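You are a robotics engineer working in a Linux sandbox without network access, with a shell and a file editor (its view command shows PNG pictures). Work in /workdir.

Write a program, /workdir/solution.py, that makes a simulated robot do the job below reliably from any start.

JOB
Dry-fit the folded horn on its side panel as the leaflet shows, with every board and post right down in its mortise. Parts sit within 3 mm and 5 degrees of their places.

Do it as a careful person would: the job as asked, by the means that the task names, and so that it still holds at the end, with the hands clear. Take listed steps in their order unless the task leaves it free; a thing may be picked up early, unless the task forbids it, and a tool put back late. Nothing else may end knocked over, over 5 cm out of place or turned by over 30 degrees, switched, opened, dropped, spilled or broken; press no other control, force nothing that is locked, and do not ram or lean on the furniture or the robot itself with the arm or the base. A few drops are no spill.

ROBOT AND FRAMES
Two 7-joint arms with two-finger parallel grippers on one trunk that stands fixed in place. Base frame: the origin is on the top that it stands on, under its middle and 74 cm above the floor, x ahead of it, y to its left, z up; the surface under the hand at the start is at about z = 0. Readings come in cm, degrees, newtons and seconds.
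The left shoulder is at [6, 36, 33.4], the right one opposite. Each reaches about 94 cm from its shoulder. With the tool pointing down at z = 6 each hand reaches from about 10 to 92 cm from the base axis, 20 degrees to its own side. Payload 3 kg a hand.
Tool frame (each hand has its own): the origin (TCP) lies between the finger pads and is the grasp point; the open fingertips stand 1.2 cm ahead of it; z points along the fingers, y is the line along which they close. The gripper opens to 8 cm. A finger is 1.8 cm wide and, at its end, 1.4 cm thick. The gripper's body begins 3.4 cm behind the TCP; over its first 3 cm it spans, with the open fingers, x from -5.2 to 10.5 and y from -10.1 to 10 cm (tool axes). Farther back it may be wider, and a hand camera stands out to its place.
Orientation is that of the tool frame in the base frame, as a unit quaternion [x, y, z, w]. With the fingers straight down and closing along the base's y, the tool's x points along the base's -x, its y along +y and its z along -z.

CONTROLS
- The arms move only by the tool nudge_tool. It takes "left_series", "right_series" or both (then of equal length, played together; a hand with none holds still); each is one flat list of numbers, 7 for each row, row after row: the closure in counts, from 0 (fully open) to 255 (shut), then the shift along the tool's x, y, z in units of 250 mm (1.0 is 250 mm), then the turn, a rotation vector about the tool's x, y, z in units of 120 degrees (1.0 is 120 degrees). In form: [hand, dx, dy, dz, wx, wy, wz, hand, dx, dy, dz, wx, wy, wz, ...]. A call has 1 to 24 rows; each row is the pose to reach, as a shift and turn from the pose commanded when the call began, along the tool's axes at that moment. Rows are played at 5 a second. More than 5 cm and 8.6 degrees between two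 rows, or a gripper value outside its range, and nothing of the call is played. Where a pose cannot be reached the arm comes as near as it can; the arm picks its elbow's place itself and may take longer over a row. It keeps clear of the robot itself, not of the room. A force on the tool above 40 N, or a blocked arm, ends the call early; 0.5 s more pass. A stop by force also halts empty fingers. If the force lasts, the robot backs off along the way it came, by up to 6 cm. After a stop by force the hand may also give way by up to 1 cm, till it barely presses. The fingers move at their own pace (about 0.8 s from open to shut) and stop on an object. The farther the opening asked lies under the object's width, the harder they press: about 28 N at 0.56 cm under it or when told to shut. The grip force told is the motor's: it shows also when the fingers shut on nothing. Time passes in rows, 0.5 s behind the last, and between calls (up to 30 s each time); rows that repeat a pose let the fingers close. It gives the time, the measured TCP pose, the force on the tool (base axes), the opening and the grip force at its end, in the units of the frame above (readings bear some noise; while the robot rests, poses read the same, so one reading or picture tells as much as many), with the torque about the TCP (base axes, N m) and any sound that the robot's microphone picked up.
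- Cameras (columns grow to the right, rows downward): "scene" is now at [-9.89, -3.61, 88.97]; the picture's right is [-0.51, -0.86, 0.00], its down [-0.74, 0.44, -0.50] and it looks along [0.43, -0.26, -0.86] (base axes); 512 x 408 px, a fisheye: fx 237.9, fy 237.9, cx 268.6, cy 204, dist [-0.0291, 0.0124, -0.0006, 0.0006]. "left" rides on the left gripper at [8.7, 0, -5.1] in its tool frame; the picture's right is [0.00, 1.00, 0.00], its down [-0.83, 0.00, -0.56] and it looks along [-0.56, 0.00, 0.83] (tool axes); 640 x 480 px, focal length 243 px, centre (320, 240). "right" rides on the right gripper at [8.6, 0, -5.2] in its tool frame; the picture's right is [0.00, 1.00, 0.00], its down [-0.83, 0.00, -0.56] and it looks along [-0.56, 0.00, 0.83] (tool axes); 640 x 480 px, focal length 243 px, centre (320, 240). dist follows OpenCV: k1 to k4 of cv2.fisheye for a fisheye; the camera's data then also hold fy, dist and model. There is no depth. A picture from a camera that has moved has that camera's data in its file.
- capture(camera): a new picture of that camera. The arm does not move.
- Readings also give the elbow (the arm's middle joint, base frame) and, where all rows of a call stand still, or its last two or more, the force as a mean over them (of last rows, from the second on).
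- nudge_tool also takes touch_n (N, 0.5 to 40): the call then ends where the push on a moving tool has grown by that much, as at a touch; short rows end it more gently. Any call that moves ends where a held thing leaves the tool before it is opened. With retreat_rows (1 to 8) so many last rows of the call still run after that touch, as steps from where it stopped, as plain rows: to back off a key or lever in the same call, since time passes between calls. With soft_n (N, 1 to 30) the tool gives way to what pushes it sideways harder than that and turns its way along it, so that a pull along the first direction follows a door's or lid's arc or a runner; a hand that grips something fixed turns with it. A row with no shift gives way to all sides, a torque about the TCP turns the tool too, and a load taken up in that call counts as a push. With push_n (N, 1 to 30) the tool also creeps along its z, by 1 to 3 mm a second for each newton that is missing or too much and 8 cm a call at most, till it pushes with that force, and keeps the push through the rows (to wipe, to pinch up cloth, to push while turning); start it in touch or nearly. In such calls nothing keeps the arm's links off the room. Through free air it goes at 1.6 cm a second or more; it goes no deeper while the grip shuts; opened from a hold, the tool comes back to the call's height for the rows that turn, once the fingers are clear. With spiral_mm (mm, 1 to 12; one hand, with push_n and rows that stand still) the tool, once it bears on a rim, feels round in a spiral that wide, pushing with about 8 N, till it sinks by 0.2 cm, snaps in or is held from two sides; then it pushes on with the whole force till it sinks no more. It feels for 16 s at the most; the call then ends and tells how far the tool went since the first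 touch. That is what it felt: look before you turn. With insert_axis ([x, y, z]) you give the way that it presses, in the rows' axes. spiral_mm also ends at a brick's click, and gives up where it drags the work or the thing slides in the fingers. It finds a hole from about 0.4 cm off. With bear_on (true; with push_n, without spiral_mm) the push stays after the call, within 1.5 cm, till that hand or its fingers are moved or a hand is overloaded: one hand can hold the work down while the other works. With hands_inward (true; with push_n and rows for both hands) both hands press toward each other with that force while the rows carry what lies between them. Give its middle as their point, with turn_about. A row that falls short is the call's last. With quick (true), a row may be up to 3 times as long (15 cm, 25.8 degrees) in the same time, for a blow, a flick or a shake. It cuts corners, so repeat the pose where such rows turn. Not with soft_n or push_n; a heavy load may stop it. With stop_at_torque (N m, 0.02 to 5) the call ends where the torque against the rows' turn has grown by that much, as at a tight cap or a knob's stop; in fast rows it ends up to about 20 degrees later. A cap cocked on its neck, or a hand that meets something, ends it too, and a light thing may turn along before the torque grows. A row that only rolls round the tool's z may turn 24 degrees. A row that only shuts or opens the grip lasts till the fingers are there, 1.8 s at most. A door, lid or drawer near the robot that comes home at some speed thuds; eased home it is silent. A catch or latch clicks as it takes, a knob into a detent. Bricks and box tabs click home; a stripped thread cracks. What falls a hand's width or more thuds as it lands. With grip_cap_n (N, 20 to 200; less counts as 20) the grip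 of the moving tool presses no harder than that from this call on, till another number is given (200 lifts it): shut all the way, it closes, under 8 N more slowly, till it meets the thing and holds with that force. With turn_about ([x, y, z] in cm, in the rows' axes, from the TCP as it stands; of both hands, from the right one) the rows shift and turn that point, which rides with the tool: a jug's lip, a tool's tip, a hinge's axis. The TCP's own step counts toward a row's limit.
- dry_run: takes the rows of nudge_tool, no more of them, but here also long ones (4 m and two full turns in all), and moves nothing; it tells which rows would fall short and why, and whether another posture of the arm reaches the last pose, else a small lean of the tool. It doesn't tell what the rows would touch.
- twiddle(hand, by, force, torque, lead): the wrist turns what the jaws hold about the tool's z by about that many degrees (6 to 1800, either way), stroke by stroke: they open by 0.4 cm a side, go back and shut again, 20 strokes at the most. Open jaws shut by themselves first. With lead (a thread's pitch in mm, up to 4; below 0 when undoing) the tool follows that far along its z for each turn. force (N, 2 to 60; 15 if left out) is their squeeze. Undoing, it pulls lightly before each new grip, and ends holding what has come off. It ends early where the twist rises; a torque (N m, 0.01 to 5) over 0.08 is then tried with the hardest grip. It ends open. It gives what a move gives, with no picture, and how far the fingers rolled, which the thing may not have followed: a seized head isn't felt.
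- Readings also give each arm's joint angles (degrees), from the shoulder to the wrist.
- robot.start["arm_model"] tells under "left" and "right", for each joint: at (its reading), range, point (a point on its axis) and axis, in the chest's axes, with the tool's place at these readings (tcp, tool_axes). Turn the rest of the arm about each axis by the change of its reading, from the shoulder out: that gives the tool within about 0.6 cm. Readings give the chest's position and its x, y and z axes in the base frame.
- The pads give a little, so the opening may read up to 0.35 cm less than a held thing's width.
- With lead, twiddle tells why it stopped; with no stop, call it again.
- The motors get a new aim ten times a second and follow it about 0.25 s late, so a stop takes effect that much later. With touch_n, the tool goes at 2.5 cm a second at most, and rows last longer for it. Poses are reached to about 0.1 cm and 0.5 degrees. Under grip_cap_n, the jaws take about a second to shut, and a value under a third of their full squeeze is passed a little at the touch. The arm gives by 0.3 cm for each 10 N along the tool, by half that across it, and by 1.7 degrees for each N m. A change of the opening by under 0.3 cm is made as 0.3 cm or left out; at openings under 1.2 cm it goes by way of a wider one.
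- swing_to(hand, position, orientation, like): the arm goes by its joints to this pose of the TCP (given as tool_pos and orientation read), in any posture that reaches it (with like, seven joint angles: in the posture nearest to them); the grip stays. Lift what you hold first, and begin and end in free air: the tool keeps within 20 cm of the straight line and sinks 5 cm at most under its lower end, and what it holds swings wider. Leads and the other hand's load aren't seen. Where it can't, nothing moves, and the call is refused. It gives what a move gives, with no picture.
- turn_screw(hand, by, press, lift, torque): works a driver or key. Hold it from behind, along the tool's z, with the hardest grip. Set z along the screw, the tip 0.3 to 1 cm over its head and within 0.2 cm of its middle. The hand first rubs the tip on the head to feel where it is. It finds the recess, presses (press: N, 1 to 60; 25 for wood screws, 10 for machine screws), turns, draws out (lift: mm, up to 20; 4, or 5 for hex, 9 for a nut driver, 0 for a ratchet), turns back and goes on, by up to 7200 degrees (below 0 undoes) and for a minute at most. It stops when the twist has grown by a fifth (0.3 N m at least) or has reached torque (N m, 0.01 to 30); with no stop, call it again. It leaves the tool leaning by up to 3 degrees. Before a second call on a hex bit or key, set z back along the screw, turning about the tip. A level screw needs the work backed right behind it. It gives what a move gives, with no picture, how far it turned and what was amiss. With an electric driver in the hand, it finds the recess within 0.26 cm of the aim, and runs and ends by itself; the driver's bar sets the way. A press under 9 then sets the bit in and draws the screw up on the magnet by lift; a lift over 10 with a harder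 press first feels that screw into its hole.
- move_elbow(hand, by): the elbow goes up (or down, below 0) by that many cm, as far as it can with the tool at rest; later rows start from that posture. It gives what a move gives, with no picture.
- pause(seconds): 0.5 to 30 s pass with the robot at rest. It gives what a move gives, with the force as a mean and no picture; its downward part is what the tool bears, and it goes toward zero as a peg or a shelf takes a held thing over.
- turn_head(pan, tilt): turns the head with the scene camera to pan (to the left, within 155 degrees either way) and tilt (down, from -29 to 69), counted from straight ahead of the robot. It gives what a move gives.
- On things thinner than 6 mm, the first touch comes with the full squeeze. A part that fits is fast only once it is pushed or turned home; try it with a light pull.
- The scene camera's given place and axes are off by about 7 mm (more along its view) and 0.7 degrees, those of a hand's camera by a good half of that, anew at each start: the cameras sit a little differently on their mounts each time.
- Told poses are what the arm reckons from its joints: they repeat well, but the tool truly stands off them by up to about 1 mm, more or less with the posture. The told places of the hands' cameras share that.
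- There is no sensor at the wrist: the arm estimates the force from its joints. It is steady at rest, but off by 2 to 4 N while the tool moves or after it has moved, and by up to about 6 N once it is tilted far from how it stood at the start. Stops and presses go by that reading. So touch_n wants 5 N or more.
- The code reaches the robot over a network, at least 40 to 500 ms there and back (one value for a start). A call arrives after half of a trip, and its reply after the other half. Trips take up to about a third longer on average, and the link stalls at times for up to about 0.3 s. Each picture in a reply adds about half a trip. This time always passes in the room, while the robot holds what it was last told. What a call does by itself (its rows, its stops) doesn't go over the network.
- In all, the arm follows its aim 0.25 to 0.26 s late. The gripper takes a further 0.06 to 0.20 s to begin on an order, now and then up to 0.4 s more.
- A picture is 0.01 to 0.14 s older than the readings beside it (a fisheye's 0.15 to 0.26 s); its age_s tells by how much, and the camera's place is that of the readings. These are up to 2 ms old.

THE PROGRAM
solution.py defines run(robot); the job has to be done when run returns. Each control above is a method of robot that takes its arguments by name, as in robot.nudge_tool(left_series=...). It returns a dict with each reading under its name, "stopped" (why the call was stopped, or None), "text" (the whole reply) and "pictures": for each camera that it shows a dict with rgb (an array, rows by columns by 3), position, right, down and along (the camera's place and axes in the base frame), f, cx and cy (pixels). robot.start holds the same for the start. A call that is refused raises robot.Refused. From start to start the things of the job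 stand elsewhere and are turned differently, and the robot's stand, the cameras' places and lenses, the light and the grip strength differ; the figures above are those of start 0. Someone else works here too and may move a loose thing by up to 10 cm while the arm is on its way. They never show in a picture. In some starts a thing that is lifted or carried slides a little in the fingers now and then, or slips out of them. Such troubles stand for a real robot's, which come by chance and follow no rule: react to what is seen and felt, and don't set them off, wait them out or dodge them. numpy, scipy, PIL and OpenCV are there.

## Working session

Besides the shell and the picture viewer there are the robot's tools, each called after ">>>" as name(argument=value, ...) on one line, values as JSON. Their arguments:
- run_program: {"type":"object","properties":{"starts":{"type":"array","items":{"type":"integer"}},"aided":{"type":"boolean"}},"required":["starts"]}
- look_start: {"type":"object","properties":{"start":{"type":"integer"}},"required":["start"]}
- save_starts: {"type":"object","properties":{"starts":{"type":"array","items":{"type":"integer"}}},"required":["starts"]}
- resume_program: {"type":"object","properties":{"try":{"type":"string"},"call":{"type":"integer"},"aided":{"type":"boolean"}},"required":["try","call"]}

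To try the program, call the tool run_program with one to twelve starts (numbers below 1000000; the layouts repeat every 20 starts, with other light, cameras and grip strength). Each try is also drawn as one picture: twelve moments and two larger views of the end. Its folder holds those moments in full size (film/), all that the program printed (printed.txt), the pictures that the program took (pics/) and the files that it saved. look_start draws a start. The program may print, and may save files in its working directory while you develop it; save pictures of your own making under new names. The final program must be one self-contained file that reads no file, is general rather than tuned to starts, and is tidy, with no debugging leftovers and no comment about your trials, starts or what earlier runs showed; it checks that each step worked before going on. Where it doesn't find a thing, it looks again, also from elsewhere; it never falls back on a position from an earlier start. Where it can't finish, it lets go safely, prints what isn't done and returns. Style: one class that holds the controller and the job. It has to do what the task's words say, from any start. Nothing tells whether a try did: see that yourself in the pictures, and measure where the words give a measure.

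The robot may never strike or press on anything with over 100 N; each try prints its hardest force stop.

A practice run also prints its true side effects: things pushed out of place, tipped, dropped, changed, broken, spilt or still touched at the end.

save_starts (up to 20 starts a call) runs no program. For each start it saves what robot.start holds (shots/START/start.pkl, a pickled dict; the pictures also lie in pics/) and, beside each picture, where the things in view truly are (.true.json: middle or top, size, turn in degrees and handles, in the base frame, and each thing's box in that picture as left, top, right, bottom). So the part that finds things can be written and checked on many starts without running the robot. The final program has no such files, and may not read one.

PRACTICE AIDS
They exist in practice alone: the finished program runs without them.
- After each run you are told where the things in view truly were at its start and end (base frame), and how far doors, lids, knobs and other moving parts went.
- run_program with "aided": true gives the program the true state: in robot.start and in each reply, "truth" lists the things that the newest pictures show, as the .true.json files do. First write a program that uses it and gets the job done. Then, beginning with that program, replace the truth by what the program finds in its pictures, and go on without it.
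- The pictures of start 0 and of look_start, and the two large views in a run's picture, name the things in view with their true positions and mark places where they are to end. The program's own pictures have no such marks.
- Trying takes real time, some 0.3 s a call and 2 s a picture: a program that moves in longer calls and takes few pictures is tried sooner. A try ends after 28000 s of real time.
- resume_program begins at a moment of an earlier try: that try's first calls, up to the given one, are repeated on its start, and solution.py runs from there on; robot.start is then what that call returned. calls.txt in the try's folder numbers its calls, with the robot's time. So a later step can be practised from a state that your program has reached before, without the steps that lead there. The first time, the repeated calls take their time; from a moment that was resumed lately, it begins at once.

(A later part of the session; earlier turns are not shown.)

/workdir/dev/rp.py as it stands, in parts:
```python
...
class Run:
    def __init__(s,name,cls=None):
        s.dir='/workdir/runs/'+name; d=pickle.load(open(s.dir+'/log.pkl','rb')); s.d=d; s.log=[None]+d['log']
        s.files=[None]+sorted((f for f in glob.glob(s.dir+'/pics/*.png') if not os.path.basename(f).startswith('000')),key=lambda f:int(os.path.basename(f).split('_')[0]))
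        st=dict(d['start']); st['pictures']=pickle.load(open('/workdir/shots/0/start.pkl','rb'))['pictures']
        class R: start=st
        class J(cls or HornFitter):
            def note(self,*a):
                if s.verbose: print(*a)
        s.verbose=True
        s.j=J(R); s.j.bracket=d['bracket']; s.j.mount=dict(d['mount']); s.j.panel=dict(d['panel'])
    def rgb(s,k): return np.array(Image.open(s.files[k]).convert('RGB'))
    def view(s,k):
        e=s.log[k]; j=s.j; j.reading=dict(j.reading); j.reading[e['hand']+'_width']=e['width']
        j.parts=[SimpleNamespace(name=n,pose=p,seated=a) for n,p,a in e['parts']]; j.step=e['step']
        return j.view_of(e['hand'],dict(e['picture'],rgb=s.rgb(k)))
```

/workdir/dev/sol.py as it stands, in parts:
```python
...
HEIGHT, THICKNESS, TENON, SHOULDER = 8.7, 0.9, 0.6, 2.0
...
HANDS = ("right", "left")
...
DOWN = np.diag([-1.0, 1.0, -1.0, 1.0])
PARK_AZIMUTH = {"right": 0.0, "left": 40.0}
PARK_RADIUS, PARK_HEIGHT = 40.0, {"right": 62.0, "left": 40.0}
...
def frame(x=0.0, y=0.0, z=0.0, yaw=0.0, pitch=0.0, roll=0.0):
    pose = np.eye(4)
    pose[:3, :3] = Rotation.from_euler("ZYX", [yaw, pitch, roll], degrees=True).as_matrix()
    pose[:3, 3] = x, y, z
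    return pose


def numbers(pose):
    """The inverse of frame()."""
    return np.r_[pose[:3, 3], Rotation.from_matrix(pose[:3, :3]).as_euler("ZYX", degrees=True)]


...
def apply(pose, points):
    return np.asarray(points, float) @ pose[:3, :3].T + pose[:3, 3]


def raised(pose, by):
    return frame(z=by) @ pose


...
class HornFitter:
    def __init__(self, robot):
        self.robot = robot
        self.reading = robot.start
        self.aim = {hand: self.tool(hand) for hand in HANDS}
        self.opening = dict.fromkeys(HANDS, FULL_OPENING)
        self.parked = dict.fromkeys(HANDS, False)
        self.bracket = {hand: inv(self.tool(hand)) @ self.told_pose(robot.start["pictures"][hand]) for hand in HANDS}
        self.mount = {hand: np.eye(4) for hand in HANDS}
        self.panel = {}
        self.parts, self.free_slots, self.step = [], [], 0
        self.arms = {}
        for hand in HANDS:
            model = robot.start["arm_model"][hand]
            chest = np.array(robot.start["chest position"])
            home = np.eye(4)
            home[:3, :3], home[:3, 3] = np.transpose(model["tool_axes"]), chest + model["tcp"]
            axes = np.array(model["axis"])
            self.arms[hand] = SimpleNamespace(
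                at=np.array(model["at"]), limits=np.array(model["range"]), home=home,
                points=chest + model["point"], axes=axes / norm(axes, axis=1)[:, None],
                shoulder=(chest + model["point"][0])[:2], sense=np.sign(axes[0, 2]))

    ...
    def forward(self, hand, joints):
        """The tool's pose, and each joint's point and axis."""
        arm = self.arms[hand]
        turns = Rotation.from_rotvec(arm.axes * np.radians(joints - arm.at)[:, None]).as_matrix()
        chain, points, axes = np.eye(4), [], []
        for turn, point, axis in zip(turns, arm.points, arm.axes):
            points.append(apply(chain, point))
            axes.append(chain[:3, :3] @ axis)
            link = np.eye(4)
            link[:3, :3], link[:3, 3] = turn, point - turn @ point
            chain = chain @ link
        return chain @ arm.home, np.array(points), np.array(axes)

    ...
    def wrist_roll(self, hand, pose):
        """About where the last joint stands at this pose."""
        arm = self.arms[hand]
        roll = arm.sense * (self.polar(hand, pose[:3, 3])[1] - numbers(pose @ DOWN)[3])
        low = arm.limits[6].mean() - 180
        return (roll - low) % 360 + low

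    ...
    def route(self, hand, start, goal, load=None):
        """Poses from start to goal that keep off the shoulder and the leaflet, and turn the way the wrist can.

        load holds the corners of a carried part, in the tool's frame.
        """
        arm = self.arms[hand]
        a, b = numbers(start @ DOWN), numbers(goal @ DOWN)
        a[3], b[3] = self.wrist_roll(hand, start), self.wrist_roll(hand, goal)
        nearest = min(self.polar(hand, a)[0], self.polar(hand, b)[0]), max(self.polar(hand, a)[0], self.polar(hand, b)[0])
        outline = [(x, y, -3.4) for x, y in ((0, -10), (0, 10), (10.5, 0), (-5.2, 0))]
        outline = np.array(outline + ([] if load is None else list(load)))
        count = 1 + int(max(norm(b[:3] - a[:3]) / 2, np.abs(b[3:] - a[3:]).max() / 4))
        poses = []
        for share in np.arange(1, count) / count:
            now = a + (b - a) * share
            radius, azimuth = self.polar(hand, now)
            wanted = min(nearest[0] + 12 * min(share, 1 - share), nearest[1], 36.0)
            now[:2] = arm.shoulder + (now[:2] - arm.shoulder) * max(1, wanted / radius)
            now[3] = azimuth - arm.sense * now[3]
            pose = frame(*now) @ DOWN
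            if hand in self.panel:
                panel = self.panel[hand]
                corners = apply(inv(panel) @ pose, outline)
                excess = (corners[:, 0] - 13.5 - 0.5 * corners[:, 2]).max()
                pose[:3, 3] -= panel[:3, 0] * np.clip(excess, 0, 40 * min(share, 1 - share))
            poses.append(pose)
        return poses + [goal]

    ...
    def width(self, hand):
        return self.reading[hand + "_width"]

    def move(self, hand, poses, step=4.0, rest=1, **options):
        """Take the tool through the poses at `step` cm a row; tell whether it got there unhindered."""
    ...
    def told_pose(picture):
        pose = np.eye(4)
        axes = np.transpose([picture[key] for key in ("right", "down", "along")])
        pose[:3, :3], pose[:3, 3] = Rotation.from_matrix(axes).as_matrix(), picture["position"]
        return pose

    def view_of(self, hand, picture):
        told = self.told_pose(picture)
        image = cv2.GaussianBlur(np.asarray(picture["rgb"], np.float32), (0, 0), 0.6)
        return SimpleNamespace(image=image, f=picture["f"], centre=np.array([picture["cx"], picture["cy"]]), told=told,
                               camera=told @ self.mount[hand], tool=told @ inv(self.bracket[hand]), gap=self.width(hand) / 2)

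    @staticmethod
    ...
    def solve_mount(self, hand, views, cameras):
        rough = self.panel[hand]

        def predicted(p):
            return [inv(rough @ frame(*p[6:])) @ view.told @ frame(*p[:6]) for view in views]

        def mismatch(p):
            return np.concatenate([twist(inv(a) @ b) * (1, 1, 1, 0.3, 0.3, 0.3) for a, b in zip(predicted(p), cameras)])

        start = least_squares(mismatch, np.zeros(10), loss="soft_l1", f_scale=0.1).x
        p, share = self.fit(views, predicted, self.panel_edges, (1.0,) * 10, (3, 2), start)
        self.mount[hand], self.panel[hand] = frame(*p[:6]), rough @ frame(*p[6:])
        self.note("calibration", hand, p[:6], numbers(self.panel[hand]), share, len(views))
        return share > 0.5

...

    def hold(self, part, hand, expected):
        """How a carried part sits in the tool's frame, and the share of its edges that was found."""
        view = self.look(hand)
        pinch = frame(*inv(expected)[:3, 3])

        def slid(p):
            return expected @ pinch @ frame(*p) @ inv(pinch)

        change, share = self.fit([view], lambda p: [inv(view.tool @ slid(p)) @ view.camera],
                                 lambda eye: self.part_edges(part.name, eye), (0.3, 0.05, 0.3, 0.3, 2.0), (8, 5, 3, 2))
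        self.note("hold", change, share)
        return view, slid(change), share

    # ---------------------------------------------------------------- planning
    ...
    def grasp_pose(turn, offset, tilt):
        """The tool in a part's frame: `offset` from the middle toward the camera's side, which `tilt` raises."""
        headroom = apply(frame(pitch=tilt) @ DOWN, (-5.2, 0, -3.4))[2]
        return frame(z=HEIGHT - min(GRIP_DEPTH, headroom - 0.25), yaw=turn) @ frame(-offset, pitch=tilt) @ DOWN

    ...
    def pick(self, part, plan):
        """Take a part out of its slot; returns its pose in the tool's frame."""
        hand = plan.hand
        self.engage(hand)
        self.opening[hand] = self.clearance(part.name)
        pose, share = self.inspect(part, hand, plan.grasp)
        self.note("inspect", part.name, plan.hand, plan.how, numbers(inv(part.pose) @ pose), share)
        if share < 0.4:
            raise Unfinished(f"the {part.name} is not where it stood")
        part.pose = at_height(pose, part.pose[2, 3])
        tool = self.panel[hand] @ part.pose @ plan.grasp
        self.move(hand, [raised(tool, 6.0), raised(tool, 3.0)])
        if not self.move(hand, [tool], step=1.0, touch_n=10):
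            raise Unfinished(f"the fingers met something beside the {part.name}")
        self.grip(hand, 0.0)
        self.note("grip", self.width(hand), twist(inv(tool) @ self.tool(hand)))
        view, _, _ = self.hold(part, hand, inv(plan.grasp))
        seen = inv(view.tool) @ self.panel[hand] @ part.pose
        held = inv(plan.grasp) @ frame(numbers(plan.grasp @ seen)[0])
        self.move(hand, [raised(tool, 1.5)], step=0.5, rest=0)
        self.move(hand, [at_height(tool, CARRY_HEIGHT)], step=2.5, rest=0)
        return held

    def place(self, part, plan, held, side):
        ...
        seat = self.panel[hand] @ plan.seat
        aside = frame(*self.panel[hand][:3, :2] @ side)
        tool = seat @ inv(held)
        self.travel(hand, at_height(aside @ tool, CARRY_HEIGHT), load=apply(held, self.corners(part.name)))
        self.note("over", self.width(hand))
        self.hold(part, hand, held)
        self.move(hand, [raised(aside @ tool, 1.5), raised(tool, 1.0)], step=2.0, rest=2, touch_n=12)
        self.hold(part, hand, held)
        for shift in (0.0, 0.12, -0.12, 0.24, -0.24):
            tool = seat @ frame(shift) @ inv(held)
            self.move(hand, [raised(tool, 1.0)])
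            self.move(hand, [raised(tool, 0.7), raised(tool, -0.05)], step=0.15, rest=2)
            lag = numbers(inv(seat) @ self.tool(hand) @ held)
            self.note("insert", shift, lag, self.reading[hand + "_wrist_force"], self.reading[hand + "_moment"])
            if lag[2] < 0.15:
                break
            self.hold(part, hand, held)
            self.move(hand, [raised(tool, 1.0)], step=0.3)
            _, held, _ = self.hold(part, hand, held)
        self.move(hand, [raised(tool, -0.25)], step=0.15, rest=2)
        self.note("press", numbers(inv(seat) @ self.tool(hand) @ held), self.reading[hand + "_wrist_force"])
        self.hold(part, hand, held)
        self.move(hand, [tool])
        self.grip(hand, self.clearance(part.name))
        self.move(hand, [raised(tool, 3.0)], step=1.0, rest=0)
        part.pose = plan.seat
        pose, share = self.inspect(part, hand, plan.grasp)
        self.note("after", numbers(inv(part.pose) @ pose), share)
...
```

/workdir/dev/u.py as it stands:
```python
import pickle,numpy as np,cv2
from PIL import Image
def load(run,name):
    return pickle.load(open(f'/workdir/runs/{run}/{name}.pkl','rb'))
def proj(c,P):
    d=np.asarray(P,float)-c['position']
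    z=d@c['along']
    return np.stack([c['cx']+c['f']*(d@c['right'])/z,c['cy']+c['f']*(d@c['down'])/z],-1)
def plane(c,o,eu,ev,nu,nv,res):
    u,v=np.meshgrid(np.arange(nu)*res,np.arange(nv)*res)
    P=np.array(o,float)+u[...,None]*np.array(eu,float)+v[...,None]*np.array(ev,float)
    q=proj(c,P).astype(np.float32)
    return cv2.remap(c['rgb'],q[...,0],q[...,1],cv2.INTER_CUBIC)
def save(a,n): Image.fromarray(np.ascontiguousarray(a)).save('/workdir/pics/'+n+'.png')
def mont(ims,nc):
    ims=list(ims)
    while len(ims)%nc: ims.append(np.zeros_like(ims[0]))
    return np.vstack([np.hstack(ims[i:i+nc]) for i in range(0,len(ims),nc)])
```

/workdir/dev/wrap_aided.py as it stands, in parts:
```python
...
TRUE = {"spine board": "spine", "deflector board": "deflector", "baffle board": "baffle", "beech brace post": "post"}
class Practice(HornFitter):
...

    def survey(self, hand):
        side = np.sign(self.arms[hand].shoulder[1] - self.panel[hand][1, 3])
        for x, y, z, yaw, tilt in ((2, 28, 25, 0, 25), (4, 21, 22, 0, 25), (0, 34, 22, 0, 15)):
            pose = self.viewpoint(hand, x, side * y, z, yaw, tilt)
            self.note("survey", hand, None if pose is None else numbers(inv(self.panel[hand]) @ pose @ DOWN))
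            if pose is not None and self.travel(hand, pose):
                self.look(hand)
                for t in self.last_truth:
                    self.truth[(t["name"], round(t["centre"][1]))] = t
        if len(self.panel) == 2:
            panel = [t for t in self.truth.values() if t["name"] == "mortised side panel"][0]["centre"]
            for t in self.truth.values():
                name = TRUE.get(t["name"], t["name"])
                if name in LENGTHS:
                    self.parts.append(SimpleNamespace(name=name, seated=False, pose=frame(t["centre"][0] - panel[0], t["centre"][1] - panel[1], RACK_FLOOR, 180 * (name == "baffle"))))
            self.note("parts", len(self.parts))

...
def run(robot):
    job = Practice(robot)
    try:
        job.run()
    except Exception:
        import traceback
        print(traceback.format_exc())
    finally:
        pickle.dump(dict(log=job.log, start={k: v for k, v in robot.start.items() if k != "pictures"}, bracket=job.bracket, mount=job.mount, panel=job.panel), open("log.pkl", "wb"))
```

```bash
cd /workdir/dev; python3 - <<'E'
s=open('sol.py').read()
s=s.replace('''        told = self.told_pose(picture)
        image = cv2.GaussianBlur(np.asarray(picture["rgb"], np.float32), (0, 0), 0.6)
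        return SimpleNamespace(image=image, f=picture["f"], centre=np.array([picture["cx"], picture["cy"]]), told=told,
                               camera=told @ self.mount[hand], tool=told @ inv(self.bracket[hand]), gap=self.width(hand) / 2)
''','''        tool = self.tool(hand)
        image = cv2.GaussianBlur(np.asarray(picture["rgb"], np.float32), (0, 0), 0.6)
        return SimpleNamespace(image=image, f=picture["f"], centre=np.array([picture["cx"], picture["cy"]]),
                               tool=tool, camera=tool @ self.mount[hand], gap=self.width(hand) / 2)
''')
s=s.replace('''        self.bracket = {hand: inv(self.tool(hand)) @ self.told_pose(robot.start["pictures"][hand]) for hand in HANDS}
        self.mount = {hand: np.eye(4) for hand in HANDS}
''','''        self.mount = {hand: inv(self.tool(hand)) @ self.told_pose(robot.start["pictures"][hand]) for hand in HANDS}
''')
s=s.replace("@ view.told @ frame(*p[:6])","@ view.camera @ frame(*p[:6])")
s=s.replace("self.mount[hand], self.panel[hand] = frame(*p[:6]), rough","self.mount[hand], self.panel[hand] = self.mount[hand] @ frame(*p[:6]), rough")
s=s.replace('''        outline = [(x, y, -3.4) for x, y in ((0, -10), (0, 10), (10.5, 0), (-5.2, 0))]
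        outline = np.array(outline + ([] if load is None else list(load)))
''','''        outline = GRIPPER if load is None else np.vstack([GRIPPER, load])
''')
s=s.replace('''PARK_AZIMUTH =''','''GRIPPER = np.array([(0, -10, -3.4), (0, 10, -3.4), (10.5, 0, -3.4), (-5.2, 0, -3.4)])
PARK_AZIMUTH =''')
s=s.replace("(-5.2, 0, -3.4))[2]","GRIPPER)[:, 2].min()")
s=s.replace('''        arm = self.arms[hand]
        roll = self.wrist_roll(hand, pose)
        joints =''','''        if any(norm(apply(pose, GRIPPER)[:, :2] - arm.shoulder, axis=1).min() < 13 for arm in self.arms.values()):
            return False
        arm = self.arms[hand]
        roll = self.wrist_roll(hand, pose)
        joints =''')
old=s[s.index("        view, _, _ = self.hold(part, hand, inv(plan.grasp))"):s.index("        self.move(hand, [raised(tool, 1.5)], step=0.5")]
s=s.replace(old,'''        view, held, _ = self.hold(part, hand, inv(plan.grasp))
        seen = inv(view.tool) @ self.panel[hand] @ part.pose
        by_edges, by_place = numbers(plan.grasp @ held), numbers(plan.grasp @ seen)
        self.note("held", by_edges, by_place)
        held = inv(plan.grasp) @ frame(by_place[0], by_edges[1], 0, by_edges[3] * (part.name != "post"), by_place[4])
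''')
old=s[s.index("        for shift in (0.0, 0.12"):s.index("        self.move(hand, [raised(tool, -0.25)], step=0.15, rest=2)")]
s=s.replace(old,'''        for shift in (0.0, 0.15, -0.15, 0.3, -0.3):
            tool = seat @ frame(shift) @ inv(held)
            self.move(hand, [raised(tool, 1.0), raised(tool, 0.8)], step=0.3)
            lag = numbers(inv(seat @ frame(shift)) @ self.tool(hand) @ held)
            tool = seat @ frame(shift - lag[0], -lag[1], 0, -lag[3]) @ inv(held)
            self.move(hand, [raised(tool, 0.75)])
            self.note("lag", lag, numbers(inv(seat @ frame(shift)) @ self.tool(hand) @ held))
            self.move(hand, [raised(tool, -0.05)], step=0.15, rest=2)
            lag = numbers(inv(seat) @ self.tool(hand) @ held)
            self.note("insert", shift, lag, self.reading[hand + "_wrist_force"], self.reading[hand + "_moment"])
            if lag[2] < 0.2:
                break
            self.hold(part, hand, held)
            self.move(hand, [raised(tool, 1.0)], step=0.3)
''')
open('sol.py','w').write(s)
s=open('wrap_aided.py').read()
s=s.replace("bracket=job.bracket, ","")
s=s.replace('''    def survey(self, hand):''','''    def hold(self, part, hand, expected):
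        out = super().hold(part, hand, expected)
        want = self.tool(hand) @ expected @ frame(z=HEIGHT / 2)
        near = [t for t in self.last_truth if TRUE.get(t["name"], t["name"]) == part.name]
        if near:
            t = min(near, key=lambda t: norm(t["centre"] - want[:3, 3]))
            off = apply(inv(want), t["centre"])
            self.note("   truth", off.round(2), t["tilt"], "SLIP" if norm(off) > 0.25 or t["tilt"] else "")
        else:
            self.note("   truth GONE")
        return out

    def survey(self, hand):''')
open('wrap_aided.py','w').write(s)
s=open('rp.py').read()
s=s.replace(" s.j.bracket=d['bracket'];","")
s=s.replace("j.reading[e['hand']+'_width']=e['width']","j.reading[e['hand']+'_width']=e['width']; j.reading[e['hand']+'_tool_pos']=e['tool'][:3,3]; j.reading[e['hand']+'_orientation']=Rotation.from_matrix(e['tool'][:3,:3]).as_quat()")
open('rp.py','w').write(s)
E
cat sol.py wrap_aided.py > ../solution.py; python3 t_plan.py
```

```text
(29, -27) spi:R0,0 lon:L0,0 med:R0,0s-0.5t10 sho:R0,0s-2t25 def:R0,0t10 pos:R330,60 pos:L300,270 baf:R180,180s-0.5+L180,0s-0.5 end:L0,0 end:R0,0s-0.5t20 2
(29, -22) spi:R0,0 lon:L0,0 med:R0,0t15 sho:R0,0s-2.5t25 def:L0,180 pos:R330,60 pos:L300,300 baf:R180,180t10+L180,0s-0.5 end:R0,0t10 end:L0,180 2
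(29, -17) spi:R0,0 lon:L0,0 med:R0,0t20 sho:L180,0 def:L0,180s-1 pos:R0,60t10 pos:L300,300 baf:R180,180t20+L180,0s-0.5t10 end:R0,0t15 end:L0,0s-1 3
(29, -12) spi:R0,0 lon:R0,0 med:L180,180 sho:L180,180s0.5 def:R0,0 pos:R60,0 pos:L300,0 baf:R180,180s-0.5t20+L180,0s-1t10 end:R0,0 end:R0,0t20 3
(29, -7) spi:R0,0 lon:R0,0 med:L180,180 sho:L180,180 def:R0,0 pos:R60,0 pos:L300,0 baf:L180,0s-1 end:R0,0 end:L180,180s-0.5 2
(34, -27) spi:R0,0 lon:R0,0s-0.5 med:R0,0 sho:R0,0t20 def:R0,0 pos:R330,60 pos:L300,0 baf:R180,180+L180,0s-0.5 end:L0,0 end:R0,0t10 2
(34, -22) spi:R0,0 lon:R0,0 med:R0,0s-1 sho:R0,0t20 def:R0,0 pos:R0,30 pos:L300,0 baf:R180,180+L180,0s-0.5 end:R0,0 end:R0,0t10 2
(34, -17) spi:R0,0 lon:R0,0 med:R0,0t10 sho:L180,180 def:L0,180 pos:R0,30 pos:L330,330 baf:R180,180s-1.5+L180,0s-0.5 end:R0,0 end:L0,0 3
(34, -12) spi:R0,0 lon:R0,0 med:R0,0t10 sho:L180,180 def:L0,180 pos:R0,60 pos:L330,330 baf:R180,180t10+L180,0s-0.5 end:L0,0 end:R0,0t10 3
(34, -7) spi:R0,0 lon:R0,0 med:R0,0t10 sho:L0,0 def:R0,0 pos:R0,60 pos:L330,330 baf:L180,0s-0.5 end:L0,0s-0.5 end:R0,0t10 2
(39, -27) spi:R0,0 lon:R0,0 med:R0,0 sho:R0,0s-1.5 def:R0,0 pos:R330,60 pos:L300,0 baf:R180,180+L180,0s-0.5 end:L0,0 end:R0,0 3
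(39, -22) spi:R0,0 lon:R0,0 med:R0,0 sho:R0,0t10 def:R0,0 pos:R0,30 pos:L330,330 baf:R180,180+L180,0s-0.5 end:L0,0 end:R0,0 3
(39, -17) spi:R0,0 lon:R0,0 med:R0,0 sho:R0,0t10 def:R0,0 pos:R0,30 pos:L330,330 baf:R0,0s-3.5 end:R0,0 end:R0,0 2
(39, -12) spi:R0,0 lon:R0,0 med:R0,0 sho:R0,0t10 def:R0,0 pos:R0,30 pos:R60,330 baf:R0,0s0.5 end:R0,0 end:R0,0 2
(39, -7) spi:R0,0 lon:R0,0 med:R0,0 sho:L0,0 def:L0,180 pos:R0,60 pos:R60,330 baf:R0,0s0.5 end:R0,0 end:R0,0 2
```

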